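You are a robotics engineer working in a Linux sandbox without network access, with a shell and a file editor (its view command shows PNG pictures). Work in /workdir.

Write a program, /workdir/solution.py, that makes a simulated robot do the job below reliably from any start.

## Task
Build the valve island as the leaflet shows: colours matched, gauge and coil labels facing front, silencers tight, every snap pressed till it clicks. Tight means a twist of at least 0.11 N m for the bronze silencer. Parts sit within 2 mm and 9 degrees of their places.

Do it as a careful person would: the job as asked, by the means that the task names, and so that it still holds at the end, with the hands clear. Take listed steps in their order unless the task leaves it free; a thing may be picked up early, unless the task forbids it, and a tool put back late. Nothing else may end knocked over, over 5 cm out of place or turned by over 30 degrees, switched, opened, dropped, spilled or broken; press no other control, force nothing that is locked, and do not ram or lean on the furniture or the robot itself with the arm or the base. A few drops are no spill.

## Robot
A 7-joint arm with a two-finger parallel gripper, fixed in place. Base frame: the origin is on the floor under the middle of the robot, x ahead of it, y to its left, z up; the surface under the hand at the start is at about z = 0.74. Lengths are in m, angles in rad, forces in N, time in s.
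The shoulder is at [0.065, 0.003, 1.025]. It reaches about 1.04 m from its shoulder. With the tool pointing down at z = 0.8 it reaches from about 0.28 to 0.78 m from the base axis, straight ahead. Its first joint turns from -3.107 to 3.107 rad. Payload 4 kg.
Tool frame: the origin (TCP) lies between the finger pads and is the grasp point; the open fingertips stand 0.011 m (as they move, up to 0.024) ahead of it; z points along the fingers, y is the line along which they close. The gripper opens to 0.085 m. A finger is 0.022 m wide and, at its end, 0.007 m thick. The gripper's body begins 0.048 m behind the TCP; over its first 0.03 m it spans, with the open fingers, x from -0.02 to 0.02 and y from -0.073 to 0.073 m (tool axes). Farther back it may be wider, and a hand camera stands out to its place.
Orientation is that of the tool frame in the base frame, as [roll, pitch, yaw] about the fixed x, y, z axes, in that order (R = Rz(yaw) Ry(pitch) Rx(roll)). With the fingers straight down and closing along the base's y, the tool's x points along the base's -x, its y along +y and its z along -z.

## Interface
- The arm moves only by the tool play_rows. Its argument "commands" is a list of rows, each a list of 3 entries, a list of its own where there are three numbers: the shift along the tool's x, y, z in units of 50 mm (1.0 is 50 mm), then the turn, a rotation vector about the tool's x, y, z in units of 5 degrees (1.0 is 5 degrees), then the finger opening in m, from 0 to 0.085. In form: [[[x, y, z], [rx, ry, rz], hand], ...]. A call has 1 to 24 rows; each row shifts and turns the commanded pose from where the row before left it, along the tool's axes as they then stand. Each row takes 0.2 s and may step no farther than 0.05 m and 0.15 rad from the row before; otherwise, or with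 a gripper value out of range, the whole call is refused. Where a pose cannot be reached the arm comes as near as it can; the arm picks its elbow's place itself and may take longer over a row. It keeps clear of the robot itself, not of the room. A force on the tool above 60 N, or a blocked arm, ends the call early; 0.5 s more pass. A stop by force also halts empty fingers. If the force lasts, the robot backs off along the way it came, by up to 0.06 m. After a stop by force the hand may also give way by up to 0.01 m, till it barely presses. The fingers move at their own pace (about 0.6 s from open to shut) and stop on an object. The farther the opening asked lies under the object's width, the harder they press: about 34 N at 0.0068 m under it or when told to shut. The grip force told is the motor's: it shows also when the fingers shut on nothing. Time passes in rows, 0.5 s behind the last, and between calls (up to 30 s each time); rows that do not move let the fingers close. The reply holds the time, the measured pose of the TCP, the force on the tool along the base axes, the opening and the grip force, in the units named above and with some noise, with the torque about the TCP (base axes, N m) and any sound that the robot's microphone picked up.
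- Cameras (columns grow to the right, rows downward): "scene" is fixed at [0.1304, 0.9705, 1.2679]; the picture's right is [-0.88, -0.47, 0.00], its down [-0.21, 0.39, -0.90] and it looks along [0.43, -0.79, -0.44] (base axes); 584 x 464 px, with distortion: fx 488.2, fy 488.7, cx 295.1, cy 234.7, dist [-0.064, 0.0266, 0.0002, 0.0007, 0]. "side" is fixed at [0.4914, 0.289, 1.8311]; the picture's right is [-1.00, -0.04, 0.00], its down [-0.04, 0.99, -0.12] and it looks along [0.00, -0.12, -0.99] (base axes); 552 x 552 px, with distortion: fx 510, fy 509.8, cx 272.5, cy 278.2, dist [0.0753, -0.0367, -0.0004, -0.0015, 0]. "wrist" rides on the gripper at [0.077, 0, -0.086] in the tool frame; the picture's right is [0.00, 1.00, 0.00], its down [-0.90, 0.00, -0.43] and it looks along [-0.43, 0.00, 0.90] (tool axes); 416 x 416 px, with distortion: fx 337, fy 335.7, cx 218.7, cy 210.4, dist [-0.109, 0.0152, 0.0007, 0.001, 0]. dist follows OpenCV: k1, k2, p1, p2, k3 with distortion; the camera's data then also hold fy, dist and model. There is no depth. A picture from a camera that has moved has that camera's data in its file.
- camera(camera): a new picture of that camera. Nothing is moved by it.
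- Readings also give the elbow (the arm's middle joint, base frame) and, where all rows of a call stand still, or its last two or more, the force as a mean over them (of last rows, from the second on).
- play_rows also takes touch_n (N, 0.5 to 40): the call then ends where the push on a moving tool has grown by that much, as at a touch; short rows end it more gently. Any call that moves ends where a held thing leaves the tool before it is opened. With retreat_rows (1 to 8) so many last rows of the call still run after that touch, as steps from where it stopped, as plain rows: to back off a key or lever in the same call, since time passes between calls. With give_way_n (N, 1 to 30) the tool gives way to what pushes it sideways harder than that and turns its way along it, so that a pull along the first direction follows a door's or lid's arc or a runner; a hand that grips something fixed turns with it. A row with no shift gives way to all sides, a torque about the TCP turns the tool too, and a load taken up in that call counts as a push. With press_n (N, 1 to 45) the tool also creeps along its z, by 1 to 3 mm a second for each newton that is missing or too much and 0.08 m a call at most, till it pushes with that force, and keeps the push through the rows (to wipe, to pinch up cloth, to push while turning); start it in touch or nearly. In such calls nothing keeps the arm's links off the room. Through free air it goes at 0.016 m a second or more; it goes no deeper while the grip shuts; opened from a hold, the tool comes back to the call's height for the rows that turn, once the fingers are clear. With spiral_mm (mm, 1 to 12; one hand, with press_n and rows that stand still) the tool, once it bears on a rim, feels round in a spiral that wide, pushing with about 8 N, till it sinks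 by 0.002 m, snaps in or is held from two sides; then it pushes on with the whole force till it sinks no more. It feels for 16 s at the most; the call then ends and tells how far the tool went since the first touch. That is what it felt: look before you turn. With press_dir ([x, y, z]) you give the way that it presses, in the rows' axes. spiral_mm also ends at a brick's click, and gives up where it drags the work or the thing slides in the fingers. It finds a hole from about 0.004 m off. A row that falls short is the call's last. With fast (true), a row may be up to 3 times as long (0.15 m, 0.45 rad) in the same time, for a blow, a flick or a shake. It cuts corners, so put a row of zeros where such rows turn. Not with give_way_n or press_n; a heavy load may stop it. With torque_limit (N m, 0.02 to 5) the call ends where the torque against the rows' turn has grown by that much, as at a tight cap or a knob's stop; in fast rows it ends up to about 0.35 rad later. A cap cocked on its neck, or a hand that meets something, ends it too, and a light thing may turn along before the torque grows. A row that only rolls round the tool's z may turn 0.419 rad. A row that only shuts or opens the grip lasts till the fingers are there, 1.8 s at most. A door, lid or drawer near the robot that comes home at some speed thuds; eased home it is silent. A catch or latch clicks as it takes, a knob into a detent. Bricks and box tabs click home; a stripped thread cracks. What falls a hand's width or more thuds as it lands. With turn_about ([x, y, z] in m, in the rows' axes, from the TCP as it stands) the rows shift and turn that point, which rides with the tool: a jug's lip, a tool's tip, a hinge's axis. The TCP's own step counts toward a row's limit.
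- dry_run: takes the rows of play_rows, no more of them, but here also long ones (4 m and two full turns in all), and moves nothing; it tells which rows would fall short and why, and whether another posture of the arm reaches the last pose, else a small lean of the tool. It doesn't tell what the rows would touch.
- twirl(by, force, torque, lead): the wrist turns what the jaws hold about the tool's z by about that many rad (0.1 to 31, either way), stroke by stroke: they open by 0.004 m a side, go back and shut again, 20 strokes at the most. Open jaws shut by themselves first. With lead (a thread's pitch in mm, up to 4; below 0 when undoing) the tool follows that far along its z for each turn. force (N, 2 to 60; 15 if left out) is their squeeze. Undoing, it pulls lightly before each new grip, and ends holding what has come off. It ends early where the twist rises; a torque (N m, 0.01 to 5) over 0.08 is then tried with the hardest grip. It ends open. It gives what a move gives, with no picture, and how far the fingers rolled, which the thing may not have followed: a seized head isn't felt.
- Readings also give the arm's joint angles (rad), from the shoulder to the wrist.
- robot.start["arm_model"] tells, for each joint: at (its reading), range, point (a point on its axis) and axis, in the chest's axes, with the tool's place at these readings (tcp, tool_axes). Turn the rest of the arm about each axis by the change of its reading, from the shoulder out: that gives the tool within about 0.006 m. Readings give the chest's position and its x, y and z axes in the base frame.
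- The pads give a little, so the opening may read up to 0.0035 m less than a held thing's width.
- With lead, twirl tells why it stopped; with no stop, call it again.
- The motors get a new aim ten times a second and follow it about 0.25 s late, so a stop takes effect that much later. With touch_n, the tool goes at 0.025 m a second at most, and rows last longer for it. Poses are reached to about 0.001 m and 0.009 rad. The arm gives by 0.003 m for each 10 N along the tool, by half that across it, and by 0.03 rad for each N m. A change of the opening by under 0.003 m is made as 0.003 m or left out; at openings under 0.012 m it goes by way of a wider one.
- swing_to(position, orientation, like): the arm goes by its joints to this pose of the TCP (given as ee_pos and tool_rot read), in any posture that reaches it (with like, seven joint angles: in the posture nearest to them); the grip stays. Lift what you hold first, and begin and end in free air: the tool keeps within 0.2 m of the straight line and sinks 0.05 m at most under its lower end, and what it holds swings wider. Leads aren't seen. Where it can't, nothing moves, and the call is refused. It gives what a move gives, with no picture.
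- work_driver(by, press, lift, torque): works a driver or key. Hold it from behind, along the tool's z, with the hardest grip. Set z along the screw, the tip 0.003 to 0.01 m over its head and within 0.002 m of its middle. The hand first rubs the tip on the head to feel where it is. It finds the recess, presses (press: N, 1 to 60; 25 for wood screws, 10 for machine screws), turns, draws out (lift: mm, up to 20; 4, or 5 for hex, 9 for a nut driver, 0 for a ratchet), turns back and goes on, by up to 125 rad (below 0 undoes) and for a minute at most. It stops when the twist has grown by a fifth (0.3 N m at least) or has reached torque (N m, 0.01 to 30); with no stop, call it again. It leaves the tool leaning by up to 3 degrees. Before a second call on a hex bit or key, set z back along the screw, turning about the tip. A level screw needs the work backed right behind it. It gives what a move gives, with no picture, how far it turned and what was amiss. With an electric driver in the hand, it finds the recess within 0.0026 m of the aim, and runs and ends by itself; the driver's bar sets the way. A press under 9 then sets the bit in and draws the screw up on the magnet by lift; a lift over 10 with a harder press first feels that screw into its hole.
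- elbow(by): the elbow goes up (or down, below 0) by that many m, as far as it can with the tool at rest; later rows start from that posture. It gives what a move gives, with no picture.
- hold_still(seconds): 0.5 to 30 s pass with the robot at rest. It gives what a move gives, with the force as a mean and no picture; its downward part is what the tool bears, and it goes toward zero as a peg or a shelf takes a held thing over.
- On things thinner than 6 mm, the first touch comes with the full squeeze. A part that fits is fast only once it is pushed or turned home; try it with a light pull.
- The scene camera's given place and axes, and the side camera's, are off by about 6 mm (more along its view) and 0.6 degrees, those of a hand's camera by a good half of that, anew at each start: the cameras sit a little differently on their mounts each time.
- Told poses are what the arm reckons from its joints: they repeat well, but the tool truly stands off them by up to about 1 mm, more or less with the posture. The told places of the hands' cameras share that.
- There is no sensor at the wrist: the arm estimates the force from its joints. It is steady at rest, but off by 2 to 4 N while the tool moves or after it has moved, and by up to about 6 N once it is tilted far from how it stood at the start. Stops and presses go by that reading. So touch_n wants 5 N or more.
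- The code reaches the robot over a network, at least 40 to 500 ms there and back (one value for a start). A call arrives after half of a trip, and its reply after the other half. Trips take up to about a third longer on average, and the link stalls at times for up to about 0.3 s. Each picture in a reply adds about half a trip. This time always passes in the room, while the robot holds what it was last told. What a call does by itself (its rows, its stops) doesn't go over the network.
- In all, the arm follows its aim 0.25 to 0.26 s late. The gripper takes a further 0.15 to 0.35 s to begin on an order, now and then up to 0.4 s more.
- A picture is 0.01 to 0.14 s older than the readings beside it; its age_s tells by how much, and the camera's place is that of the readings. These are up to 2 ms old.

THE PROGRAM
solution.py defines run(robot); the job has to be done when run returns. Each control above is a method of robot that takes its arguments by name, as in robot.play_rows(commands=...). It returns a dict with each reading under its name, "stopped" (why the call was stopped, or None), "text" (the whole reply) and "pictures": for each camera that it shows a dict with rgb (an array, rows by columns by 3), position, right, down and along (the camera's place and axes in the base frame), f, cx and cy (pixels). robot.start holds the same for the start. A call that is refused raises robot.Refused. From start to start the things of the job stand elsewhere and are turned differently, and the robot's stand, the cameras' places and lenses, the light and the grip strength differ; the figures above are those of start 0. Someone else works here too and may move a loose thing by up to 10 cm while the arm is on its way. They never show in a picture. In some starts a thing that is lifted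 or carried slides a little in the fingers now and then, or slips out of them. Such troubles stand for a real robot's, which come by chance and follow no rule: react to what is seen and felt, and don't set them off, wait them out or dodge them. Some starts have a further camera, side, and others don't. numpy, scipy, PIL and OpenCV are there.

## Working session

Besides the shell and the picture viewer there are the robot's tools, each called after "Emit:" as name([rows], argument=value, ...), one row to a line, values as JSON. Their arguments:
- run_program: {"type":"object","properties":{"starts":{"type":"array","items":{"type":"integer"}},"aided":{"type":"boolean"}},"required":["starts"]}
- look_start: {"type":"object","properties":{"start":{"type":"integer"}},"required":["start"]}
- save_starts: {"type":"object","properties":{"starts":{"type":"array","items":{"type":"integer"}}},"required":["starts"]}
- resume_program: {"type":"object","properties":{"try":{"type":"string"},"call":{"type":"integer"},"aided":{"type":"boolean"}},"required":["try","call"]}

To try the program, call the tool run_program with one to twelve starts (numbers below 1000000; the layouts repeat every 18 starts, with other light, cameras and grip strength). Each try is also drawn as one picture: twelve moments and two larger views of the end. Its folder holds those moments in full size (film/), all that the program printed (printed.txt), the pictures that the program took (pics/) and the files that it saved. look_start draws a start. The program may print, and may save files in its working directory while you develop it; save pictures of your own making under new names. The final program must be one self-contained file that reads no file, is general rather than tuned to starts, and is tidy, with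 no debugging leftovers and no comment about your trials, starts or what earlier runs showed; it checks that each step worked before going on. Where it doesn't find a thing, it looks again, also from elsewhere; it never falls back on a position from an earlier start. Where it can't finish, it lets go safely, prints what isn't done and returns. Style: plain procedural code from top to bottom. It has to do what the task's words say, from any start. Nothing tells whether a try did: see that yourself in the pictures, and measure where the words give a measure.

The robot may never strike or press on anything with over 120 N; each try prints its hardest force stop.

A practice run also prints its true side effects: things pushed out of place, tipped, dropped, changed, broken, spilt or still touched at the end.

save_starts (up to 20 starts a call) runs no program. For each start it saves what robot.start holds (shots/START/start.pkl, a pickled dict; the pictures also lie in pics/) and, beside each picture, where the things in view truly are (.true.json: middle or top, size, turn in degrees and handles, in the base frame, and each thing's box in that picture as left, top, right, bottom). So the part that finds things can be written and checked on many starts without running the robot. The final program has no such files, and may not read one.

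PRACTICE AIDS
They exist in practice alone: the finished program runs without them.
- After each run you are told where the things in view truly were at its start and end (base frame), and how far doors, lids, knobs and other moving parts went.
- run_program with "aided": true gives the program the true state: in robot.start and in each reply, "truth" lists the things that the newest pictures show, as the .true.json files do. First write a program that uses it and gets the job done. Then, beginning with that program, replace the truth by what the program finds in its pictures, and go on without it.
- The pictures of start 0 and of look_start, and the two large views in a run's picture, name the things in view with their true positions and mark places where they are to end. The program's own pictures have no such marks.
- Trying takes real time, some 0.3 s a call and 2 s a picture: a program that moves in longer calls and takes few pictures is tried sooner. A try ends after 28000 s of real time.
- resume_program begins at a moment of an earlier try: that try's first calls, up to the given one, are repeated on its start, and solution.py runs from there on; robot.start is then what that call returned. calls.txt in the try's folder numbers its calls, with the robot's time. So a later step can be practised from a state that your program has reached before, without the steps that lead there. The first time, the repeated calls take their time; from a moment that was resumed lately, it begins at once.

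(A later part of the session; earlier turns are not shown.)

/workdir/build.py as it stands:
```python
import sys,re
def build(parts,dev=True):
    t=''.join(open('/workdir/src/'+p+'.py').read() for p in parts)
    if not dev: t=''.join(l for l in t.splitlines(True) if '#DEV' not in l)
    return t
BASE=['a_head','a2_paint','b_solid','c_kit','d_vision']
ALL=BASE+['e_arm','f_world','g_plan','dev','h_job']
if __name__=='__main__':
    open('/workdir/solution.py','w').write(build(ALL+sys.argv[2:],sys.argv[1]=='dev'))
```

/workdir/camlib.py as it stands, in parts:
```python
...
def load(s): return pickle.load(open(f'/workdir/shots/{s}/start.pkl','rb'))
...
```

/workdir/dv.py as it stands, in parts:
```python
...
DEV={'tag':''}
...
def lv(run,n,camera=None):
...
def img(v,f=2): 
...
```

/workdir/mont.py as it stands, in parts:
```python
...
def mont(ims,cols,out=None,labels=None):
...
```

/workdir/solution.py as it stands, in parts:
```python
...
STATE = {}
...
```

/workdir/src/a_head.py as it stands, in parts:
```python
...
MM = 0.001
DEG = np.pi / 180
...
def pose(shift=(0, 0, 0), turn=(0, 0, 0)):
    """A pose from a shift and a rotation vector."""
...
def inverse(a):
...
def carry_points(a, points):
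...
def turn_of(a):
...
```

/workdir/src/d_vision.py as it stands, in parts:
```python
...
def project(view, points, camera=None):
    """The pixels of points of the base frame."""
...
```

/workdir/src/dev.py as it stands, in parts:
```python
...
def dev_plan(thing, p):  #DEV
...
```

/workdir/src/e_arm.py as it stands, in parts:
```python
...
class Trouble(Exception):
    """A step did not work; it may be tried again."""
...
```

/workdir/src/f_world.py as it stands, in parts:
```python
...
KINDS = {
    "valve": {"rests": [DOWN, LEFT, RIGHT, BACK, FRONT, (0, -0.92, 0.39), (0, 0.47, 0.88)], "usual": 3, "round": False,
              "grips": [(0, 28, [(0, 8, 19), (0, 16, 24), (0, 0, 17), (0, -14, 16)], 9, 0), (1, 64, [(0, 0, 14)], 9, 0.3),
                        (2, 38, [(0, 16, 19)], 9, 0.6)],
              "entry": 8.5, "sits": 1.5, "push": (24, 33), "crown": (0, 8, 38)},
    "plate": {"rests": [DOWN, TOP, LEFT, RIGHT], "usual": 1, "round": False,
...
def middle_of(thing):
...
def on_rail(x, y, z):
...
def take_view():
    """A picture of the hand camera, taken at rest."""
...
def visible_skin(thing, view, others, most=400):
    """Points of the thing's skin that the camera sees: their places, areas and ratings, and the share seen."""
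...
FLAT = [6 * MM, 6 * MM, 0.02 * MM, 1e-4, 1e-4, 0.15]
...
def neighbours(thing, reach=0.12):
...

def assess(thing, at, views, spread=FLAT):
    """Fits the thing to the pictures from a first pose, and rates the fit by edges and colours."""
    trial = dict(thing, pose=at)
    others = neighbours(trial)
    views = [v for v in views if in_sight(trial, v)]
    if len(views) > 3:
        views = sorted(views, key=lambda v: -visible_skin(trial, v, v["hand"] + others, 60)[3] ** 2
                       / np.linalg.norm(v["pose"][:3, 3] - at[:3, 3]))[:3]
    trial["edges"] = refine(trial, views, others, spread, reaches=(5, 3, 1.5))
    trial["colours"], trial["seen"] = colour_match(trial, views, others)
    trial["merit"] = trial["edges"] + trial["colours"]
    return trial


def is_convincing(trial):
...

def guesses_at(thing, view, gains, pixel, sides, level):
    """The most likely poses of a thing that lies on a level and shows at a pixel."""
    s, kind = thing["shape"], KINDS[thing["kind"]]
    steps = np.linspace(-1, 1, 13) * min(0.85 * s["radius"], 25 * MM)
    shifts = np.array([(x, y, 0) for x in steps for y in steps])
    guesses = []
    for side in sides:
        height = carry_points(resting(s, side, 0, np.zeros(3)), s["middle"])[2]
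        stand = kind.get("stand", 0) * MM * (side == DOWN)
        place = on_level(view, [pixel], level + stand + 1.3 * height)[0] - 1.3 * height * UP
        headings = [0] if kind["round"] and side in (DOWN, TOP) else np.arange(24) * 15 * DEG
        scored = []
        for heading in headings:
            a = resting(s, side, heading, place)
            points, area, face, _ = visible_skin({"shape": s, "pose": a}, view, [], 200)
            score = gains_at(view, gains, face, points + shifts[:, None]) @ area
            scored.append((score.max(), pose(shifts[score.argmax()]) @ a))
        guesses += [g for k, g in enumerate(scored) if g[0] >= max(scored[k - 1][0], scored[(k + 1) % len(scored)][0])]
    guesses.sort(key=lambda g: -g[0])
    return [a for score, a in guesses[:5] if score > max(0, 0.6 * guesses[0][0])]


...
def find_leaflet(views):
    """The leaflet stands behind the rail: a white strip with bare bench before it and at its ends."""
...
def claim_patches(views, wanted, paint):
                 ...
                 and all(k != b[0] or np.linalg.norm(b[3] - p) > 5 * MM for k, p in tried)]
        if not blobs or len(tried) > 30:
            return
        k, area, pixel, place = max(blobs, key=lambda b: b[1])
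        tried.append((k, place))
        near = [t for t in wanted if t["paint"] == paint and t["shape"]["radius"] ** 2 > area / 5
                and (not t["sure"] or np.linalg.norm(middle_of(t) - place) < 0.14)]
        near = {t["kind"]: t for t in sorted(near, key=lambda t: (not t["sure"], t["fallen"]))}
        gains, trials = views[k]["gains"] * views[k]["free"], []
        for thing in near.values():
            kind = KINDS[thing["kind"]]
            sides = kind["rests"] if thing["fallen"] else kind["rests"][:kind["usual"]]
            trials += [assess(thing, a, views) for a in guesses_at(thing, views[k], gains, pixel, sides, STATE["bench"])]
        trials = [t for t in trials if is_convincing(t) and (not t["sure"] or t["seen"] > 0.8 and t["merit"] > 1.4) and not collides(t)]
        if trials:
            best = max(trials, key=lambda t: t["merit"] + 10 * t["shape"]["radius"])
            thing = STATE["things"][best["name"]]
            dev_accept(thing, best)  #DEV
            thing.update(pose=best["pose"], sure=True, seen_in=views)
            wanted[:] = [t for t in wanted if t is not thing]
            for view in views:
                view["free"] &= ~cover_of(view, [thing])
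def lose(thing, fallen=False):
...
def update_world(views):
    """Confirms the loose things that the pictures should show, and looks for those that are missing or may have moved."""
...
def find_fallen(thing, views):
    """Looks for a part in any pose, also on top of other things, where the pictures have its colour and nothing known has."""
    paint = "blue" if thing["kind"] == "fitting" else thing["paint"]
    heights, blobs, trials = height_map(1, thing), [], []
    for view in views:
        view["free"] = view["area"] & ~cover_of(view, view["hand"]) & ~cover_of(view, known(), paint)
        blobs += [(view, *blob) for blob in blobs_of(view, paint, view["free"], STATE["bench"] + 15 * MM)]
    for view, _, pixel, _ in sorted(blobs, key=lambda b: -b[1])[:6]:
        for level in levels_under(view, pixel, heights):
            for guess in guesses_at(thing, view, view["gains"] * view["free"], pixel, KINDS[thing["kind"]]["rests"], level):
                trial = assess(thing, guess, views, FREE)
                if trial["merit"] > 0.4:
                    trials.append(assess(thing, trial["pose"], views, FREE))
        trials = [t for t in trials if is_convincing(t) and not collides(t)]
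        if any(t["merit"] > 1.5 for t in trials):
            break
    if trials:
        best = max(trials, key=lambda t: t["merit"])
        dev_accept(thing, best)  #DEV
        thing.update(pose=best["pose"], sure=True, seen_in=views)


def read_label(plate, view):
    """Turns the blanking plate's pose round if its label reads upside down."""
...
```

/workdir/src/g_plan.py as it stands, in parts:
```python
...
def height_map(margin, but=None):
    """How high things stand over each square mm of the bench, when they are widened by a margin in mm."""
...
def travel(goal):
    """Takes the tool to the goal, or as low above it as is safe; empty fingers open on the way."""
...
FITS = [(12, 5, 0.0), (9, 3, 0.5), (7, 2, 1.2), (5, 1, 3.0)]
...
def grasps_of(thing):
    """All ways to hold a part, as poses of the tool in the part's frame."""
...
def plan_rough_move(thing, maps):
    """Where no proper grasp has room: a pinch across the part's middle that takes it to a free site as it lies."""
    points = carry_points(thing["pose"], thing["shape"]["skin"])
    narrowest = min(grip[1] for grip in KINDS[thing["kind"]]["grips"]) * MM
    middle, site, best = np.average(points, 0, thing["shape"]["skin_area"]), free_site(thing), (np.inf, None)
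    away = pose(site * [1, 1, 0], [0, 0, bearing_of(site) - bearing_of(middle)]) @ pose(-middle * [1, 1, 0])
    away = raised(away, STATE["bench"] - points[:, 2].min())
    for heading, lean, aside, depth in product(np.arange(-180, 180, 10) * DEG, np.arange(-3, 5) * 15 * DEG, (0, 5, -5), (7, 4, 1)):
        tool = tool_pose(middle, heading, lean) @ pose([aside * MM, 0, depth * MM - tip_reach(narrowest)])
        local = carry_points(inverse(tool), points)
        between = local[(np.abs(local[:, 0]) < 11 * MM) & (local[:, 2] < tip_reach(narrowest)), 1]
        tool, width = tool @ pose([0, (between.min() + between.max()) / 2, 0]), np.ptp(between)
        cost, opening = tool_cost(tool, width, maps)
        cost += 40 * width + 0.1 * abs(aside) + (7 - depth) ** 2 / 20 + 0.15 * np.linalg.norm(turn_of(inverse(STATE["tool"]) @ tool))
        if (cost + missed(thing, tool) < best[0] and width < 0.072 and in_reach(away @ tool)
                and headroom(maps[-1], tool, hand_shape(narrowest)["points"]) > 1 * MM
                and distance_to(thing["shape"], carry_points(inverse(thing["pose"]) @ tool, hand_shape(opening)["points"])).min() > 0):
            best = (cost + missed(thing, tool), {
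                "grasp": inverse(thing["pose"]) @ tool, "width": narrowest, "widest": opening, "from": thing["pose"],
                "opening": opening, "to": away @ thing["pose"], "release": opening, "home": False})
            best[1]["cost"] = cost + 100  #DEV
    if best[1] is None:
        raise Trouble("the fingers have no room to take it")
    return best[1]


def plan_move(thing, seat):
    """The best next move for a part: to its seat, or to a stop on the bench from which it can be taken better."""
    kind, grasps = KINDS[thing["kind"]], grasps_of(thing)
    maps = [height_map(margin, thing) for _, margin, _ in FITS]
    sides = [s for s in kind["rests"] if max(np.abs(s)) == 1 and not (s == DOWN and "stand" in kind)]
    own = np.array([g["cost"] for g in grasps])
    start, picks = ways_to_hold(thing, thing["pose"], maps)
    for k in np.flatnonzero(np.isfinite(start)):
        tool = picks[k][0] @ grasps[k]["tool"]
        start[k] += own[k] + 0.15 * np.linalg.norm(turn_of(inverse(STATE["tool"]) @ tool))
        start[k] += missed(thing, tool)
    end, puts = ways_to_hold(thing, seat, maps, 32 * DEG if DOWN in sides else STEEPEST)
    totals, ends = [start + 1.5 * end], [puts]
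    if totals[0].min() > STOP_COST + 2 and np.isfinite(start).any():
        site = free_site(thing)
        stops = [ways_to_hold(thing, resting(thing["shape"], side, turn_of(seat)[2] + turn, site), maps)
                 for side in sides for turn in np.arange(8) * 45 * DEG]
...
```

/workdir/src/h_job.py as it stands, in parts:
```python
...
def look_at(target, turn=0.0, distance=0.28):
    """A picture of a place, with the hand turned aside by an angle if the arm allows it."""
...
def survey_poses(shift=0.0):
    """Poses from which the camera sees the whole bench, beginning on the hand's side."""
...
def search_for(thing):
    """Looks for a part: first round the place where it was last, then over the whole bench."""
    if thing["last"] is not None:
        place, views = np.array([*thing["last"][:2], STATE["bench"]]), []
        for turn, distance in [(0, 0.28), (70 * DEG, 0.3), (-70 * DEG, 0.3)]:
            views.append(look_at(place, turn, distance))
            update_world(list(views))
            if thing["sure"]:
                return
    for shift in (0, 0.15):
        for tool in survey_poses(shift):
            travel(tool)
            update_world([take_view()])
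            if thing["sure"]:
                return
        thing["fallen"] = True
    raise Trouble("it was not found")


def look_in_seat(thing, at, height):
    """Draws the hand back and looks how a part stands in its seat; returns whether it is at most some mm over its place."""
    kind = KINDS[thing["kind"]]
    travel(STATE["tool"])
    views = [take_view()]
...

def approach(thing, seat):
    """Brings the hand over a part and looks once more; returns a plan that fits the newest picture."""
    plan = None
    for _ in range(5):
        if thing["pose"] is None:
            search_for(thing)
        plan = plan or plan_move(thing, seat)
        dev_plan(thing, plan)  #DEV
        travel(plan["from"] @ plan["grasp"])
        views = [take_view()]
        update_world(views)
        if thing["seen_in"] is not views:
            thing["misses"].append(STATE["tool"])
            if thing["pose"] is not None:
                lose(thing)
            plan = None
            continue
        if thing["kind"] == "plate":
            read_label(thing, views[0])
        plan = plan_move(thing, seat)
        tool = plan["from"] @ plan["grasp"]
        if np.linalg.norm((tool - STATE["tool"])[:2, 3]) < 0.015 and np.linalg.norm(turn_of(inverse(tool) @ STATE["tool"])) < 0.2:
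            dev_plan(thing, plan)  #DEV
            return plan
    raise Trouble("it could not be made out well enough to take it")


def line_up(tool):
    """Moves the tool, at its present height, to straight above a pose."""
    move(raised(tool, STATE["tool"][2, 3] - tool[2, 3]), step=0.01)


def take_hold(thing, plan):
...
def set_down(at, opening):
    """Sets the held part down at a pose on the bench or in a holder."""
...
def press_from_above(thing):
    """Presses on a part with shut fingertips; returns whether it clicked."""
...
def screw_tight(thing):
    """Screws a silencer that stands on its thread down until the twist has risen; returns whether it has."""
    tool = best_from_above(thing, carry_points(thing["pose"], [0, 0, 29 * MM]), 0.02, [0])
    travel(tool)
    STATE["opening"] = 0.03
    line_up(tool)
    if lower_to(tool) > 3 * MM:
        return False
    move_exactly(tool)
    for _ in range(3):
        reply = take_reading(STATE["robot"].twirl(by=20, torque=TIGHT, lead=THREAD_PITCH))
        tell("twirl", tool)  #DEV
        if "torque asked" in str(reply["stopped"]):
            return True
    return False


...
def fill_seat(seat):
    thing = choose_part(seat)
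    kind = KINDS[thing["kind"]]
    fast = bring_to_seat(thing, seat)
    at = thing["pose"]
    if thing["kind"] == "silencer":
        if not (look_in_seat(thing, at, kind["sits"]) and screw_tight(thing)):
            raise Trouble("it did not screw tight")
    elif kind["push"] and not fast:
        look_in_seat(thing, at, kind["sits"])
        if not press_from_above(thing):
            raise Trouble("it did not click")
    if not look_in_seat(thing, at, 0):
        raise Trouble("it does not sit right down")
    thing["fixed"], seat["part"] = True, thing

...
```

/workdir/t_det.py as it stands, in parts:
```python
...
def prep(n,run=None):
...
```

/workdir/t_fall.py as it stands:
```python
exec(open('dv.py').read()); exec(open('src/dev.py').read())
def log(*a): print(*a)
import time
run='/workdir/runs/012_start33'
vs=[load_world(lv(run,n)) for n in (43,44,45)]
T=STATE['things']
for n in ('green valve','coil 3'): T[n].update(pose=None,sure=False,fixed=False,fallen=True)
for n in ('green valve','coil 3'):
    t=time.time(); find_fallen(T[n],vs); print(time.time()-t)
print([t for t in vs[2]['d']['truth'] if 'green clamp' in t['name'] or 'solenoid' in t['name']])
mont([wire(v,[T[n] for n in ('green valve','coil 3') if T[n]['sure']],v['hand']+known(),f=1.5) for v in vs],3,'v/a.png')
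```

View /workdir/v/a.png

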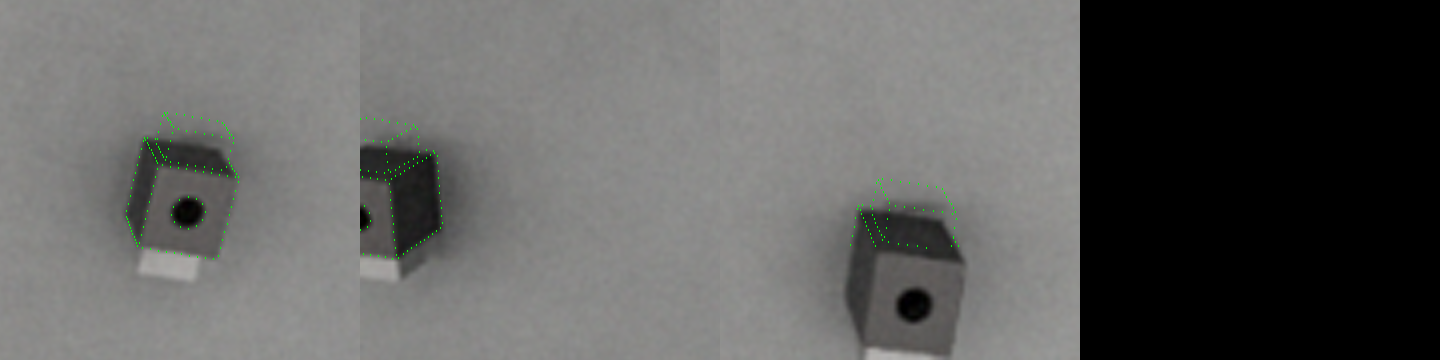

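```bash
cd /workdir && cat > /tmp/t17.py <<'E'
exec(open('/workdir/dv.py').read())
c=[]
for run in ['012_start24','012_start30','012_start19','010_start2']:
  for f in sorted(glob.glob(f'/workdir/runs/{run}/v*.pkl'))[11:90]:
    d=pickle.load(open(f,'rb')); cam=d['tool']@d['camera']
    for k,(p,s,fx,fa) in d['world'].items():
        if k.startswith('coil') and s:
            q=carry_points(p,[0,-0.0228,0.014]); w=cam[:3,3]-q; dist=np.linalg.norm(w); facing=-(p[:3,1]@w)/dist
            loc=carry_points(inverse(cam),q)
            if facing>0.3 and loc[2]>0 and np.abs(loc[:2]/loc[2]).max()<0.5: c.append((facing/dist,run,int(f[-7:-4]),q))
c.sort(key=lambda x:-x[0]); ims=[]
for s,run,n,q in c[:12]:
    v=lv('/workdir/runs/'+run,n); p=project(v,q).astype(int); x,y=np.clip(p-45,0,416-90)*4; ims.append(img(v,4)[y:y+360,x:x+360]); print(s,run,n)
mont(ims,4,'v/a.png')
E
python /tmp/t17.py
```

```text
2.305255417038964 012_start30 16
2.065246480911213 012_start30 26
2.019835029260958 012_start30 15
1.9414283984660627 010_start2 16
1.8444189431580822 012_start30 27
1.513542336211808 012_start24 26
1.3400004298760997 010_start2 68
```

View /workdir/v/a.png

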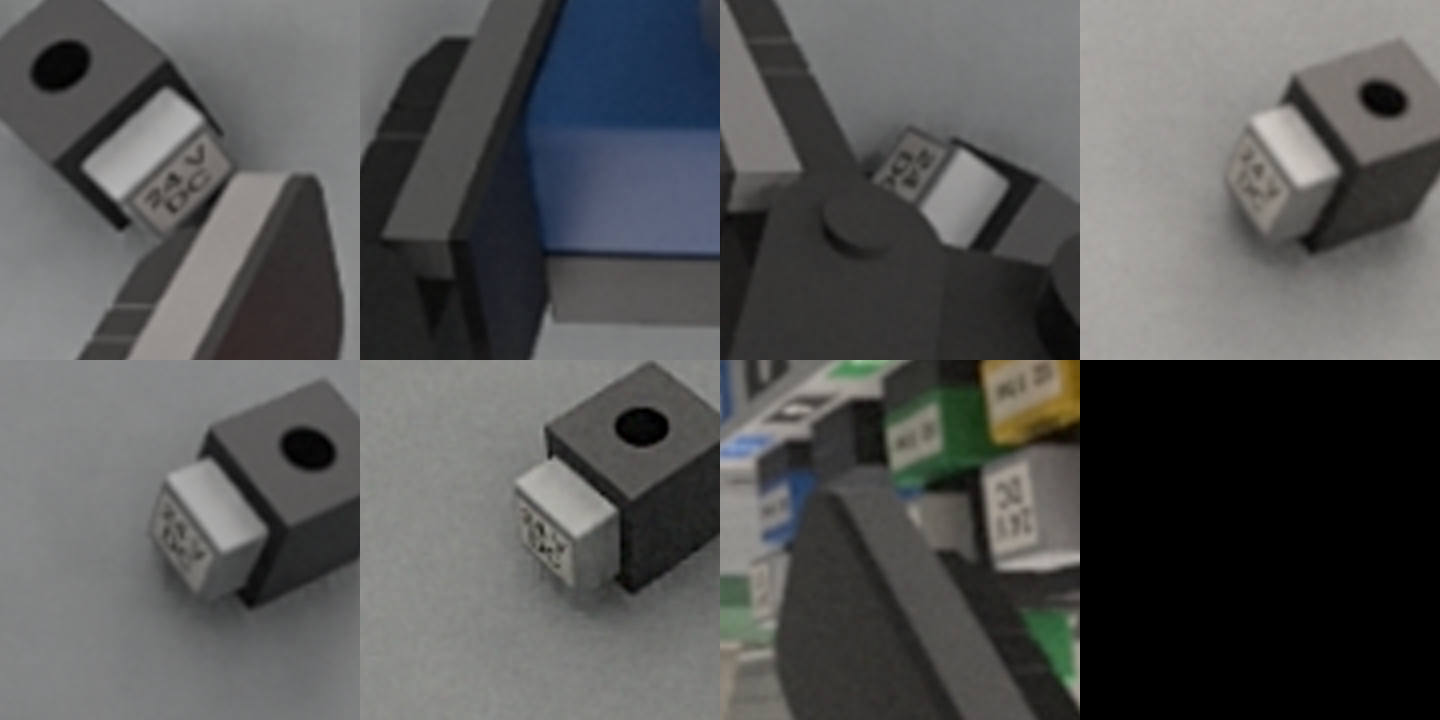

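```bash
cd /workdir && python - <<'E'
p='src/f_world.py'; t=open(p).read()
t=t.replace('''def assess(thing, at, views, spread=FLAT):''','''def clearest_first(views, thing, others):
    return sorted(views, key=lambda v: -visible_skin(thing, v, v["hand"] + others, 60)[3] ** 2
                  / np.linalg.norm(v["pose"][:3, 3] - middle_of(thing)))


def assess(thing, at, views, spread=FLAT):''')
t=t.replace('''        views = sorted(views, key=lambda v: -visible_skin(trial, v, v["hand"] + others, 60)[3] ** 2
                       / np.linalg.norm(v["pose"][:3, 3] - at[:3, 3]))[:3]
''','''        views = clearest_first(views, trial, others)[:3]
''')
t=t.replace('''def guesses_at(thing, view, gains, pixel, sides, level):
    """The most likely poses of a thing that lies on a level and shows at a pixel."""
    s, kind = thing["shape"], KINDS[thing["kind"]]
''','''def guesses_at(thing, view, pixel, level):
    """The most likely poses of a thing that lies on a level and shows at a pixel."""
    s, kind, gains = thing["shape"], KINDS[thing["kind"]], view["gains"] * view["free"]
''')
t=t.replace('''    for side in sides:
        height = carry_points(resting''','''    for side in kind["rests"] if thing["fallen"] else kind["rests"][:kind["usual"]]:
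        height = carry_points(resting''')
a=t.index('        gains, trials = views[k]["gains"] * views[k]["free"], []'); b=t.index('        trials = [t for t in trials if is_convincing(t) and (not')
t=t[:a]+'''        trials = [assess(t, a, views) for t in near.values() for a in guesses_at(t, views[k], pixel, STATE["bench"])]
        if trials and 0.9 < max(t["merit"] for t in trials) < 1.6:
            rough = max(trials, key=lambda t: t["merit"])
            view = clearest_first(views, rough, neighbours(rough))[0]
            trials += [assess(rough, a, views) for a in guesses_at(rough, view, project(view, middle_of(rough)), STATE["bench"])]
'''+t[b:]
t=t.replace('''guesses_at(thing, view, view["gains"] * view["free"], pixel, KINDS[thing["kind"]]["rests"], level)''','''guesses_at(thing, view, pixel, level)''')
t=t.replace('''    heights, blobs, trials = height_map(1, thing), [], []
''','''    thing["fallen"], heights, blobs, trials = True, height_map(1, thing), [], []
''')
open(p,'w').write(t)

p='src/g_plan.py'; t=open(p).read()
t=t.replace('''    if best[1] is None:
        raise Trouble("the fingers have no room to take it")
    return best[1]''','''    return best[1]''')
t=t.replace('''    """The best next move for a part: to its seat, or to a stop on the bench from which it can be taken better."""
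    kind, grasps = KINDS[thing["kind"]], grasps_of(thing)
    maps = [height_map(margin, thing) for _, margin, _ in FITS]
''','''    """The best next move for a part: to its seat, or to a stop on the bench from which it can be taken better.

    Without a seat the part is only moved out of the way. None if the fingers have no room."""
    kind, grasps = KINDS[thing["kind"]], grasps_of(thing)
    maps = [height_map(margin, thing) for _, margin, _ in FITS]
    if seat is None:
        return plan_rough_move(thing, maps)
''')
open(p,'w').write(t)

p='src/h_job.py'; t=open(p).read()
t=t.replace('''            update_world(list(views))
            if thing["sure"]:
                return
    for shift in (0, 0.15):
        for tool in survey_poses(shift):
            travel(tool)
            update_world([take_view()])
            if thing["sure"]:
                return
        thing["fallen"] = True
    raise Trouble("it was not found")
''','''            update_world(list(views))
            if thing["sure"]:
                return
        find_fallen(thing, views)
    for shift in (0, 0.15):
        views = []
        for tool in survey_poses(shift):
            if thing["sure"]:
                return
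            travel(tool)
            views.append(take_view())
            update_world(views[-1:])
        if not thing["sure"]:
            find_fallen(thing, views)
    if not thing["sure"]:
        raise Trouble("it was not found")
''')
a=t.index('def approach('); b=t.index('def line_up(')
t=t[:a]+'''def make_room(thing):
    """Moves the loose part that lies nearest to a part out of the way."""
    loose = [t for t in neighbours(thing, 0.06) if not t["fixed"] and t["kind"] in ("valve", "plate", "coil", "cap", "fitting")]
    if not loose:
        raise Trouble("the fingers have no room to take it")
    other = min(loose, key=lambda t: np.linalg.norm(middle_of(t) - middle_of(thing)) - t["shape"]["radius"] + 0.02 * len(t["misses"]))
    plan = approach(other, None)
    take_hold(other, plan)
    set_down(plan["to"], plan["release"])


def approach(thing, seat):
    """Brings the hand over a part and looks once more; returns a plan that fits the newest picture."""
    plan = None
    for _ in range(6):
        if thing["pose"] is None:
            search_for(thing)
        plan = plan or plan_move(thing, seat)
        if plan:
            dev_plan(thing, plan)  #DEV
            travel(plan["from"] @ plan["grasp"])
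        views = [take_view() if plan else look_at(middle_of(thing))]
        update_world(views)
        if thing["seen_in"] is not views:
            thing["misses"].append(STATE["tool"])
            if thing["pose"] is not None:
                lose(thing)
            plan = None
            continue
        if thing["kind"] == "plate":
            read_label(thing, views[0])
        if thing["kind"] == "coil":
            turns = [assess(thing, thing["pose"] @ pose(turn=[0, 0, k * 90 * DEG]), views) for k in range(4)]
            thing["pose"] = max(turns, key=lambda t: t["merit"])["pose"]
        plan = plan_move(thing, seat)
        if plan is None and seat is None:
            break
        if plan is None:
            make_room(thing)
            continue
        tool = plan["from"] @ plan["grasp"]
        if np.linalg.norm((tool - STATE["tool"])[:2, 3]) < 0.015 and np.linalg.norm(turn_of(inverse(tool) @ STATE["tool"])) < 0.2:
            dev_plan(thing, plan)  #DEV
            return plan
    thing["misses"].append(STATE["tool"])
    raise Trouble("no way to take it was found")


'''+t[b:]
t=t.replace('''        look_in_seat(thing, at, kind["sits"])
        if not press_from_above(thing):
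''','''        look_in_seat(thing, at, kind["sits"])
        if np.linalg.norm((thing["pose"] - at)[:2, 3]) > 3.5 * MM or not press_from_above(thing):
''')
t=t.replace('[0, 0, 29 * MM]), 0.02, [0])','[0, 0, 24 * MM]), 0.02, [0])')
open(p,'w').write(t)
E
python t_fall.py | head -4; python t_det.py 1 2 6 8 10 12 14 15 16 17 2>&1 | grep -v "holder\|fitting\|tilt=90" | grep -v "dyaw=-\?[012] "; python build.py dev
```

```text
  found green valve [0.6285 0.028  0.8027] up [-0.31 -0.01  0.95] yaw -90 e/c/s 0.77 0.89 1.00
2.854630947113037
  found coil 3 [0.6043 0.0676 0.7837] up [-0.    0.02 -1.  ] yaw 80 e/c/s 0.82 0.88 1.00
3.0397815704345703
== 1 1.6 4.2 10.0 leaflet [0.023 0.177 0.   ] 2.3
== 2 1.7 4.4 10.2 leaflet [0.09  0.222 0.   ] 7.0
== 6 1.5 4.1 8.7 leaflet [-0.064  0.207  0.   ] 9.2
== 8 1.2 3.8 9.2 leaflet [0.07  0.217 0.   ] -2.2
== 10 1.4 4.2 10.3 leaflet [-0.095  0.205  0.   ] -8.0
== 12 1.4 4.2 8.9 leaflet [0.083 0.218 0.   ] -1.2
== 14 1.4 4.1 10.7 leaflet [-0.082  0.237 -0.   ] -6.4
== 15 1.4 4.3 10.9 leaflet [-0.111  0.169  0.   ] -0.7
== 16 1.5 4.3 9.0 leaflet [0.059 0.252 0.   ] 0.1
== 17 1.4 4.0 9.4 leaflet [-0.03   0.217  0.   ] 3.2
```

Emit:
run_program(starts=[36,39,41,47,33,30], aided=true)

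```text
start 36: the program did not end by itself; ended at 614 s after 380 calls; force stops 0; side effects: none; picture: runs/014_start36/film.png
truly, at the start (base frame, m): black solenoid coil middle [0.391, 0.455, 0.754], turned -109.0 degrees; black solenoid coil middle [0.444, 0.389, 0.754], turned -49.0 degrees; black solenoid coil middle [0.481, -0.001, 0.754], turned -113.0 degrees; black solenoid coil middle [0.444, -0.078, 0.754], turned -105.0 degrees; red clamp valve middle [0.643, 0.539, 0.769], turned -82.0 degrees; red coil cap middle [0.459, 0.339, 0.747], turned -64.0 degrees; yellow clamp valve middle [0.627, 0.482, 0.769], turned -76.0 degrees; yellow coil cap middle [0.696, 0.155, 0.747], turned 97.0 degrees; green clamp valve middle [0.62, 0.028, 0.769], turned -81.0 degrees; green coil cap middle [0.505, 0.124, 0.747], turned -114.0 degrees; blue clamp valve middle [0.619, -0.047, 0.769], turned -85.0 degrees; blue coil cap middle [0.42, 0.086, 0.747], turned 138.0 degrees; black blanking plate middle [0.644, -0.137, 0.748], turned 174.0 degrees; bronze silencer middle [0.715, 0.48, 0.78], turned -90.0 degrees; bronze silencer middle [0.715, 0.42, 0.78], turned -90.0 degrees; pressure gauge middle [0.715, 0.02, 0.781], turned -90.0 degrees
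truly, at the end (base frame, m): black solenoid coil middle [0.566, 0.296, 0.808], turned -90.0 degrees; black solenoid coil middle [0.566, 0.342, 0.808], turned -90.0 degrees; black solenoid coil middle [0.566, 0.25, 0.808], turned -90.0 degrees; black solenoid coil middle [0.566, 0.158, 0.808], turned -90.0 degrees; red clamp valve middle [0.585, 0.342, 0.8], turned -90.0 degrees; red coil cap middle [0.571, 0.342, 0.829], turned -80.0 degrees; yellow clamp valve middle [0.585, 0.296, 0.8], turned -90.0 degrees; yellow coil cap middle [0.571, 0.296, 0.829], turned 95.0 degrees; green clamp valve middle [0.585, 0.25, 0.8], turned -90.0 degrees; green coil cap middle [0.571, 0.25, 0.829], turned -99.0 degrees; blue clamp valve middle [0.585, 0.158, 0.8], turned -90.0 degrees; blue coil cap middle [0.571, 0.158, 0.829], turned 136.0 degrees; black blanking plate middle [0.585, 0.204, 0.779], turned -90.0 degrees; bronze silencer middle [0.715, 0.48, 0.78], turned -90.0 degrees; bronze silencer middle [0.715, 0.42, 0.78], turned -90.0 degrees; pressure gauge middle [0.715, 0.02, 0.781], turned -90.0 degrees

start 39: the program ran to its end; ended at 1627 s after 696 calls; force stops 0; side effects: none; picture: runs/014_start39/film.png
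truly, at the start (base frame, m): black solenoid coil middle [0.439, 0.508, 0.754], turned -87.0 degrees; black solenoid coil middle [0.39, 0.408, 0.754], turned -108.0 degrees; black solenoid coil middle [0.424, 0.026, 0.754], turned -110.0 degrees; black solenoid coil middle [0.516, -0.096, 0.754], turned -82.0 degrees; red clamp valve middle [0.582, 0.591, 0.769], turned -94.0 degrees; red coil cap middle [0.418, -0.045, 0.747], turned -148.0 degrees; yellow clamp valve middle [0.623, 0.479, 0.769], turned -105.0 degrees; yellow coil cap middle [0.498, 0.16, 0.747], turned 48.0 degrees; green clamp valve middle [0.621, 0.002, 0.769], turned -95.0 degrees; green coil cap middle [0.709, -0.099, 0.747], turned 46.0 degrees; blue clamp valve middle [0.607, -0.092, 0.769], turned -80.0 degrees; blue coil cap middle [0.686, 0.187, 0.747], turned -155.0 degrees; black blanking plate middle [0.511, -0.163, 0.748], turned 21.0 degrees; bronze silencer middle [0.715, 0.48, 0.78], turned -90.0 degrees; bronze silencer middle [0.715, 0.42, 0.78], turned -90.0 degrees; pressure gauge middle [0.715, 0.02, 0.781], turned -90.0 degrees
truly, at the end (base frame, m): black solenoid coil middle [0.566, 0.296, 0.808], turned -90.0 degrees; black solenoid coil middle [0.566, 0.342, 0.808], turned -90.0 degrees; black solenoid coil middle [0.566, 0.25, 0.808], turned -90.0 degrees; black solenoid coil middle [0.566, 0.158, 0.808], turned -90.0 degrees; red clamp valve middle [0.585, 0.342, 0.8], turned -90.0 degrees; red coil cap middle [0.571, 0.342, 0.829], turned -108.0 degrees; yellow clamp valve middle [0.585, 0.296, 0.8], turned -90.0 degrees; yellow coil cap middle [0.571, 0.296, 0.829], turned 62.0 degrees; green clamp valve middle [0.585, 0.25, 0.8], turned -90.0 degrees;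 green coil cap middle [0.571, 0.25, 0.829], turned 91.0 degrees; blue clamp valve middle [0.585, 0.158, 0.8], turned -90.0 degrees; blue coil cap middle [0.571, 0.158, 0.829], turned -155.0 degrees; black blanking plate middle [0.585, 0.204, 0.779], turned -90.0 degrees; bronze silencer middle [0.563, 0.396, 0.787], turned -126.0 degrees; bronze silencer middle [0.609, 0.396, 0.787], turned -89.0 degrees; pressure gauge middle [0.607, 0.104, 0.787], turned -90.0 degrees
Not done: push-in fitting (it was not found)

start 41: the program did not end by itself; ended at 437 s after 227 calls; force stops 0; side effects: none; picture: runs/014_start41/film.png
truly, at the start (base frame, m): black solenoid coil middle [0.521, 0.419, 0.754], turned -51.0 degrees; black solenoid coil middle [0.459, 0.21, 0.754], turned -87.0 degrees; black solenoid coil middle [0.397, -0.103, 0.754], turned -125.0 degrees; black solenoid coil middle [0.512, -0.211, 0.754], turned -73.0 degrees; red clamp valve middle [0.638, 0.417, 0.754], turned -40.0 degrees; red coil cap middle [0.494, 0.269, 0.747], turned 160.0 degrees; yellow clamp valve middle [0.62, 0.335, 0.769], turned -91.0 degrees; yellow coil cap middle [0.447, 0.346, 0.747], turned -6.0 degrees; green clamp valve middle [0.616, -0.144, 0.769], turned -115.0 degrees; green coil cap middle [0.665, 0.29, 0.747], turned 98.0 degrees; blue clamp valve middle [0.604, -0.202, 0.769], turned -90.0 degrees; blue coil cap middle [0.707, 0.141, 0.747], turned 99.0 degrees; black blanking plate middle [0.598, -0.39, 0.748], turned 128.0 degrees; bronze silencer middle [0.715, 0.33, 0.78], turned -90.0 degrees; bronze silencer middle [0.715, 0.27, 0.78], turned -90.0 degrees; pressure gauge middle [0.715, -0.13, 0.781], turned -90.0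 degrees
truly, at the end (base frame, m): black solenoid coil middle [0.567, 0.378, 0.754], turned -50.0 degrees; black solenoid coil middle [0.566, 0.192, 0.808], turned -90.0 degrees; black solenoid coil middle [0.566, 0.1, 0.808], turned -90.0 degrees; black solenoid coil middle [0.512, -0.211, 0.754], turned -73.0 degrees; red clamp valve middle [0.585, 0.192, 0.8], turned -90.0 degrees; red coil cap middle [0.494, 0.269, 0.747], turned 160.0 degrees; yellow clamp valve middle [0.585, 0.146, 0.8], turned -90.0 degrees; yellow coil cap middle [0.447, 0.346, 0.747], turned -6.0 degrees; green clamp valve middle [0.585, 0.1, 0.8], turned -90.0 degrees; green coil cap middle [0.665, 0.29, 0.747], turned 98.0 degrees; blue clamp valve middle [0.585, 0.008, 0.8], turned -90.0 degrees; blue coil cap middle [0.707, 0.141, 0.747], turned 99.0 degrees; black blanking plate middle [0.585, 0.054, 0.779], turned -90.0 degrees; bronze silencer middle [0.715, 0.33, 0.78], turned -90.0 degrees; bronze silencer middle [0.715, 0.27, 0.78], turned -90.0 degrees; pressure gauge middle [0.715, -0.13, 0.781], turned -90.0 degrees

start 47: the program ran to its end; ended at 1277 s after 552 calls; force stops 0; side effects: none; picture: runs/014_start47/film.png
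truly, at the start (base frame, m): black solenoid coil middle [0.511, 0.552, 0.754], turned -110.0 degrees; black solenoid coil middle [0.41, 0.417, 0.754], turned -102.0 degrees; black solenoid coil middle [0.54, -0.022, 0.754], turned -109.0 degrees; black solenoid coil middle [0.539, -0.146, 0.754], turned -99.0 degrees; red clamp valve middle [0.616, 0.505, 0.769], turned -91.0 degrees; red coil cap middle [0.482, 0.438, 0.747], turned 153.0 degrees; yellow clamp valve middle [0.622, 0.415, 0.769], turned -115.0 degrees; yellow coil cap middle [0.67, 0.139, 0.747], turned 98.0 degrees; green clamp valve middle [0.634, -0.036, 0.769], turned -71.0 degrees; green coil cap middle [0.49, -0.094, 0.747], turned -41.0 degrees; blue clamp valve middle [0.636, -0.124, 0.754], turned 33.0 degrees; blue coil cap middle [0.378, 0.124, 0.747], turned 96.0 degrees; black blanking plate middle [0.759, -0.199, 0.748], turned 113.0 degrees; bronze silencer middle [0.715, 0.43, 0.78], turned -90.0 degrees; bronze silencer middle [0.715, 0.37, 0.78], turned -90.0 degrees; pressure gauge middle [0.715, -0.03, 0.781], turned -90.0 degrees
truly, at the end (base frame, m): black solenoid coil middle [0.566, 0.108, 0.808], turned -90.0 degrees; black solenoid coil middle [0.567, 0.292, 0.808], turned -90.0 degrees; black solenoid coil middle [0.566, 0.246, 0.808], turned -90.0 degrees; black solenoid coil middle [0.566, 0.2, 0.808], turned -90.0 degrees; red clamp valve middle [0.585, 0.292, 0.8], turned -90.0 degrees; red coil cap middle [0.571, 0.292, 0.829], turned 139.0 degrees; yellow clamp valve middle [0.585, 0.246, 0.8], turned -90.0 degrees; yellow coil cap middle [0.571, 0.246, 0.829], turned 112.0 degrees; green clamp valve middle [0.585, 0.2, 0.8], turned -91.0 degrees; green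 coil cap middle [0.571, 0.2, 0.829], turned -10.0 degrees; blue clamp valve middle [0.585, 0.108, 0.8], turned -90.0 degrees; blue coil cap middle [0.571, 0.108, 0.829], turned 92.0 degrees; black blanking plate middle [0.585, 0.154, 0.779], turned -90.0 degrees; bronze silencer middle [0.563, 0.346, 0.787], turned -60.0 degrees; bronze silencer middle [0.609, 0.346, 0.787], turned -85.0 degrees; pressure gauge middle [0.607, 0.054, 0.787], turned -90.0 degrees
The valve island is built.

start 33: the program ran to its end; ended at 1284 s after 556 calls; force stops 0; side effects: none; picture: runs/014_start33/film.png
truly, at the start (base frame, m): black solenoid coil middle [0.481, 0.277, 0.754], turned 51.0 degrees; black solenoid coil middle [0.435, 0.191, 0.754], turned -58.0 degrees; black solenoid coil middle [0.538, -0.049, 0.754], turned -60.0 degrees; black solenoid coil middle [0.45, -0.189, 0.754], turned -122.0 degrees; red clamp valve middle [0.74, 0.358, 0.769], turned -98.0 degrees; red coil cap middle [0.525, -0.294, 0.747], turned -29.0 degrees; yellow clamp valve middle [0.671, 0.286, 0.769], turned -99.0 degrees; yellow coil cap middle [0.526, 0.226, 0.747], turned -162.0 degrees; green clamp valve middle [0.674, -0.162, 0.754], turned -49.0 degrees; green coil cap middle [0.554, -0.103, 0.747], turned 85.0 degrees; blue clamp valve middle [0.666, -0.285, 0.769], turned -103.0 degrees; blue coil cap middle [0.378, 0.049, 0.747], turned 133.0 degrees; black blanking plate middle [0.62, -0.412, 0.748], turned -119.0 degrees; bronze silencer middle [0.765, 0.28, 0.78], turned -90.0 degrees; bronze silencer middle [0.765, 0.22, 0.78], turned -90.0 degrees; pressure gauge middle [0.765, -0.18, 0.781], turned -90.0 degrees
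truly, at the end (base frame, m): black solenoid coil middle [0.616, 0.05, 0.808], turned -90.0 degrees; black solenoid coil middle [0.616, 0.142, 0.808], turned -90.0 degrees; black solenoid coil middle [0.616, 0.096, 0.808], turned -90.0 degrees; black solenoid coil middle [0.616, -0.042, 0.808], turned -90.0 degrees; red clamp valve middle [0.635, 0.142, 0.8], turned -90.0 degrees; red coil cap middle [0.621, 0.142, 0.829], turned 12.0 degrees; yellow clamp valve middle [0.635, 0.096, 0.8], turned -90.0 degrees; yellow coil cap middle [0.621, 0.096, 0.829], turned -174.0 degrees; green clamp valve middle [0.635, 0.05, 0.8], turned -90.0 degrees; green coil cap middle [0.621, 0.05, 0.829], turned 99.0 degrees; blue clamp valve middle [0.635, -0.042, 0.8], turned -90.0 degrees; blue coil cap middle [0.621, -0.042, 0.829], turned 119.0 degrees; black blanking plate middle [0.635, 0.004, 0.779], turned -90.0 degrees; bronze silencer middle [0.613, 0.196, 0.787], turned -115.0 degrees; bronze silencer middle [0.659, 0.196, 0.787], turned -87.0 degrees; pressure gauge middle [0.657, -0.096, 0.787], turned -92.0 degrees
The valve island is built.

start 30: the program ran to its end; ended at 728 s after 327 calls; force stops 0; side effects: none; picture: runs/014_start30/film.png
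truly, at the start (base frame, m): black solenoid coil middle [0.476, 0.412, 0.754], turned -81.0 degrees; black solenoid coil middle [0.533, 0.442, 0.754], turned -75.0 degrees; black solenoid coil middle [0.442, -0.011, 0.754], turned -60.0 degrees; black solenoid coil middle [0.581, -0.081, 0.754], turned -64.0 degrees; red clamp valve middle [0.724, 0.516, 0.754], turned -145.0 degrees; red coil cap middle [0.485, 0.094, 0.747], turned -31.0 degrees; yellow clamp valve middle [0.646, 0.432, 0.769], turned -85.0 degrees; yellow coil cap middle [0.623, 0.486, 0.747], turned -53.0 degrees; green clamp valve middle [0.675, -0.041, 0.769], turned -90.0 degrees; green coil cap middle [0.45, 0.251, 0.747], turned -154.0 degrees; blue clamp valve middle [0.698, -0.136, 0.754], turned -156.0 degrees; blue coil cap middle [0.516, 0.247, 0.747], turned 54.0 degrees; black blanking plate middle [0.411, 0.177, 0.748], turned 141.0 degrees; bronze silencer middle [0.765, 0.43, 0.78], turned -90.0 degrees; bronze silencer middle [0.765, 0.37, 0.78], turned -90.0 degrees; pressure gauge middle [0.765, -0.03, 0.781], turned -90.0 degrees
truly, at the end (base frame, m): black solenoid coil middle [0.616, 0.246, 0.808], turned -90.0 degrees; black solenoid coil middle [0.617, 0.292, 0.808], turned -90.0 degrees; black solenoid coil middle [0.454, 0.029, 0.752], turned -146.0 degrees; black solenoid coil middle [0.581, -0.081, 0.754], turned -64.0 degrees; red clamp valve middle [0.635, 0.292, 0.8], turned -90.0 degrees; red coil cap middle [0.485, 0.094, 0.747], turned -31.0 degrees; yellow clamp valve middle [0.635, 0.246, 0.8], turned -90.0 degrees; yellow coil cap middle [0.623, 0.486, 0.747], turned -53.0 degrees; green clamp valve middle [0.635, 0.2, 0.8], turned -90.0 degrees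; green coil cap middle [0.45, 0.251, 0.747], turned -154.0 degrees; blue clamp valve middle [0.635, 0.108, 0.8], turned -90.0 degrees; blue coil cap middle [0.516, 0.247, 0.747], turned 54.0 degrees; black blanking plate middle [0.635, 0.154, 0.779], turned -90.0 degrees; bronze silencer middle [0.765, 0.43, 0.78], turned -90.0 degrees; bronze silencer middle [0.765, 0.37, 0.78], turned -90.0 degrees; pressure gauge middle [0.765, -0.03, 0.781], turned -90.0 degrees
Not done: coil on the green valve (no way to take it was found); coil on the blue valve (no way to take it was found); red cap; yellow cap; green cap; blue cap; back silencer; front silencer; push-in fitting; gauge
```

```bash
cd /workdir; for s in 36 41; do tail -15 runs/014_start$s/printed.txt; tail -4 runs/014_start$s/log.txt | cut -c1-200; tail -3 runs/014_start$s/calls.txt; done; for s in 36 39 41 47 33 30; do echo "--- $s"; grep -n "TROUBLE\|lost\|pop\|thud\|left the tool\|spiral" runs/014_start$s/log.txt | cut -c1-200; done
```

```text
[602s v51]     bears [0.5 0.1 1.3] F [-1.  0.  7.] w 16.5 30.5  
[604s v51]    . snap  w 0.0168 [0.5714, 0.1577, 0.8485]
[604s v51]     press 14  F [-0.  1. 15.] w 16.8 30.4  
[606s v51]     eased  F [-1. -1.  3.] w 16.8 30.4  
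378 612.4 s play_rows
379 613.8 s hold_still
380 614.1 s camera
[421s v33]     before [-0.3  0.1 39.2] F [-0. -0. -1.] w 24.1 33.7  
[425s v33]     touch [ 0.4 -0.1  0.2] F [-1. -2.  3.] w 24.1 33.7  
[427s v33]     bears [ 0.6 -0.   0.2] F [-2. -2.  6.] w 24.1 34.0  
[428s v33]     eased  F [-3. -2.  2.] w 24.1 33.5  
225 435.1 s play_rows
226 436.5 s hold_still
227 436.9 s camera
--- 36
133:[390s v36] TROUBLE coil on the blue valve the fingers did not shut on it
136:[397s v37]   lost coil 4 [ 0.4444 -0.0786  0.7539] e/c/s 0.00 -0.95 1.00
--- 39
112:[369s v31] TROUBLE coil on the yellow valve the fingers did not shut on it
139:[465s v38]   lost coil 3 [0.4396 0.5084 0.7545] e/c/s 0.00 -0.96 1.00
254:[1180s v66] TROUBLE push-in fitting it is not in its seat
266:[1219s v68]     spiral [-2.7 -1.9  0.6] F [2. 2. 3.] w 39.6 29.2 {'the tool went since the first touch': [-0.0029, -0.0016, -0.0153]} stop
272:[1331s v83] TROUBLE push-in fitting it was not found
274:[1430s v97] TROUBLE push-in fitting it was not found
276:[1529s v111] TROUBLE push-in fitting it was not found
278:[1622s v125] TROUBLE push-in fitting it was not found
--- 41
111:[391s v31] TROUBLE coil on the yellow valve the fingers did not shut on it
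--- 47
272:[1262s v70]     spiral [-2.9 -0.7  0.5] F [2. 0. 3.] w 40.0 28.6 {'the tool went since the first touch': [-0.0035, -0.0008, -0.0152]} stop
--- 33
118:[389s v33] TROUBLE coil on the yellow valve the fingers did not shut on it
145:[490s v40]   lost coil 4 [ 0.5376 -0.0495  0.7545] e/c/s 0.04 -0.97 1.00
255:[1143s v66]   lost fitting [ 0.4959 -0.1972  0.7496] e/c/s 0.13 0.14 1.00
--- 30
140:[537s v38]    .  stopped in row 3: the held thing left the tool; the commanded pose is now the measured one w 0.0136 [0.4459, -0.0078, 0.8501]
141:[537s v38] TROUBLE coil on the green valve it slipped out of the fingers
145:[558s v40] TROUBLE coil on the blue valve no way to take it was found
147:[576s v42] TROUBLE coil on the green valve no way to take it was found
149:[594s v44] TROUBLE coil on the blue valve no way to take it was found
151:[623s v46] TROUBLE coil on the green valve no way to take it was found
153:[642s v48] TROUBLE coil on the blue valve no way to take it was found
155:[661s v50] TROUBLE coil on the green valve no way to take it was found
157:[680s v52] TROUBLE coil on the blue valve no way to take it was found
159:[699s v54] TROUBLE coil on the green valve no way to take it was found
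161:[720s v56] TROUBLE coil on the blue valve no way to take it was found
```

```bash
cd /workdir && for s in 36 39 41 47 33 30; do ls -la --time-style=full-iso runs/014_start$s | grep -v "v0[0-4]\|v0[6-9]\|v1\|v05[3-9]" | awk '{print $5,$7,$9}' | tr '\n' ';' | cut -c1-900; echo; ls -la --time-style=full-iso runs/014_start$s/v001.pkl; done; ls runs/014_start41 | tail -4; cat runs/014_start36/printed.txt; free -m; df -h /workdir /tmp; du -sh runs
```

```text
  ;4096 13:32:47.802204064 .;4096 13:18:19.110162535 ..;8095 00:00:00.000000000 calls.txt;4096 13:32:47.626204056 film;1234085 00:00:00.000000000 film.png;15128 13:32:06.774202103 log.txt;4096 13:32:13.950202446 pics;0 13:18:19.673106975 printed.txt;85167 13:18:19.114957333 solution.py;526165 13:31:35.410687535 v050.pkl;526172 13:31:49.462647064 v051.pkl;526165 13:32:13.976978723 v052.pkl;

-rw-r--r-- 1 agent agent 522805 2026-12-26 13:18:30.010339889 +0000 runs/014_start36/v001.pkl
  ;4096 13:46:06.758242259 .;4096 13:18:19.110162535 ..;15148 00:00:00.000000000 calls.txt;4096 13:46:06.690242256 film;1104545 00:00:00.000000000 film.png;20671 13:45:26.922240355 log.txt;12288 13:45:23.914240211 pics;45 13:45:26.922240355 printed.txt;85167 13:17:53.388983649 solution.py;526165 13:32:56.569018180 v050.pkl;526165 13:33:03.070493038 v051.pkl;526172 13:33:20.569549884 v052.pkl;

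-rw-r--r-- 1 agent agent 522805 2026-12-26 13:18:04.278024855 +0000 runs/014_start39/v001.pkl
  ;4096 13:28:58.642193109 .;4096 13:18:19.110162535 ..;4775 00:00:00.000000000 calls.txt;4096 13:28:58.610193107 film;1098416 00:00:00.000000000 film.png;9367 13:25:07.310182050 log.txt;4096 13:28:39.486192193 pics;0 13:17:55.493250574 printed.txt;85167 13:17:54.936475105 solution.py;

-rw-r--r-- 1 agent agent 522805 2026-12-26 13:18:05.980043121 +0000 runs/014_start41/v001.pkl
  ;4096 13:42:02.234230569 .;4096 13:18:19.110162535 ..;11919 00:00:00.000000000 calls.txt;4096 13:42:02.142230565 film;1143803 00:00:00.000000000 film.png;21234 13:41:35.834229307 log.txt;4096 13:41:34.494229243 pics;27 13:41:35.834229307 printed.txt;85167 13:17:55.125494236 solution.py;526165 13:33:32.822149461 v050.pkl;526165 13:33:37.744682456 v051.pkl;526172 13:33:55.330988082 v052.pkl;

-rw-r--r-- 1 agent agent 522805 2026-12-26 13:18:04.738161848 +0000 runs/014_start47/v001.pkl
  ;4096 13:41:25.150228797 .;4096 13:18:19.110162535 ..;12004 00:00:00.000000000 calls.txt;4096 13:41:24.886228784 film;1115706 00:00:00.000000000 film.png;22001 13:40:59.986227594 log.txt;4096 13:40:59.018227547 pics;27 13:40:59.986227594 printed.txt;85167 13:18:17.375919002 solution.py;526165 13:32:02.006561126 v050.pkl;526172 13:32:37.108134421 v051.pkl;526165 13:33:03.431902626 v052.pkl;

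-rw-r--r-- 1 agent agent 522805 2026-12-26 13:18:27.175463415 +0000 runs/014_start33/v001.pkl
  ;4096 13:35:10.002210862 .;4096 13:18:19.110162535 ..;6928 00:00:00.000000000 calls.txt;4096 13:35:09.846210855 film;1066900 00:00:00.000000000 film.png;12408 13:34:46.286209728 log.txt;4096 13:34:38.382209351 pics;215 13:34:46.286209728 printed.txt;85167 13:17:51.824574998 solution.py;526165 13:33:29.874206075 v050.pkl;526165 13:33:40.767556341 v051.pkl;526165 13:33:51.109774602 v052.pkl;

-rw-r--r-- 1 agent agent 522805 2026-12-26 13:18:01.344757954 +0000 runs/014_start30/v001.pkl
v031.pkl
v032.pkl
v033.pkl
v034.pkl
               total        used        free      shared  buff/cache   available
Mem:            3984         346        3436          13         422        3638
Swap:              0           0           0
Filesystem      Size  Used Avail Use% Mounted on
/dev/vda        252G  2.6G   79G   4% /
/dev/vda        252G  2.6G   79G   4% /
1008M	runs
```

```bash
cd /workdir && (dmesg 2>/dev/null | grep -i "oom\|killed" | tail -5); /usr/bin/time -v python t_det.py 1 2>&1 | grep "Maximum res\|Elapsed"; python - <<'E'
import resource,sys
sys.argv=['x']
exec(open('/workdir/t_det.py').read().split("if __name__")[0])
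def m(t): print(t,resource.getrusage(0).ru_maxrss//1024)
m('import'); vs=prep(1); m('prep'); find_leaflet(vs[:6]); m('leaflet'); update_world(vs); m('world')
p=plan_move(STATE['things']['red valve'],on_rail(-92,0,30)) if STATE.update(tool=vs[0]['tool']) is None else 0; m('plan')
E
```

```text
import 81
prep 481
leaflet 567
world 567
plan 567
```

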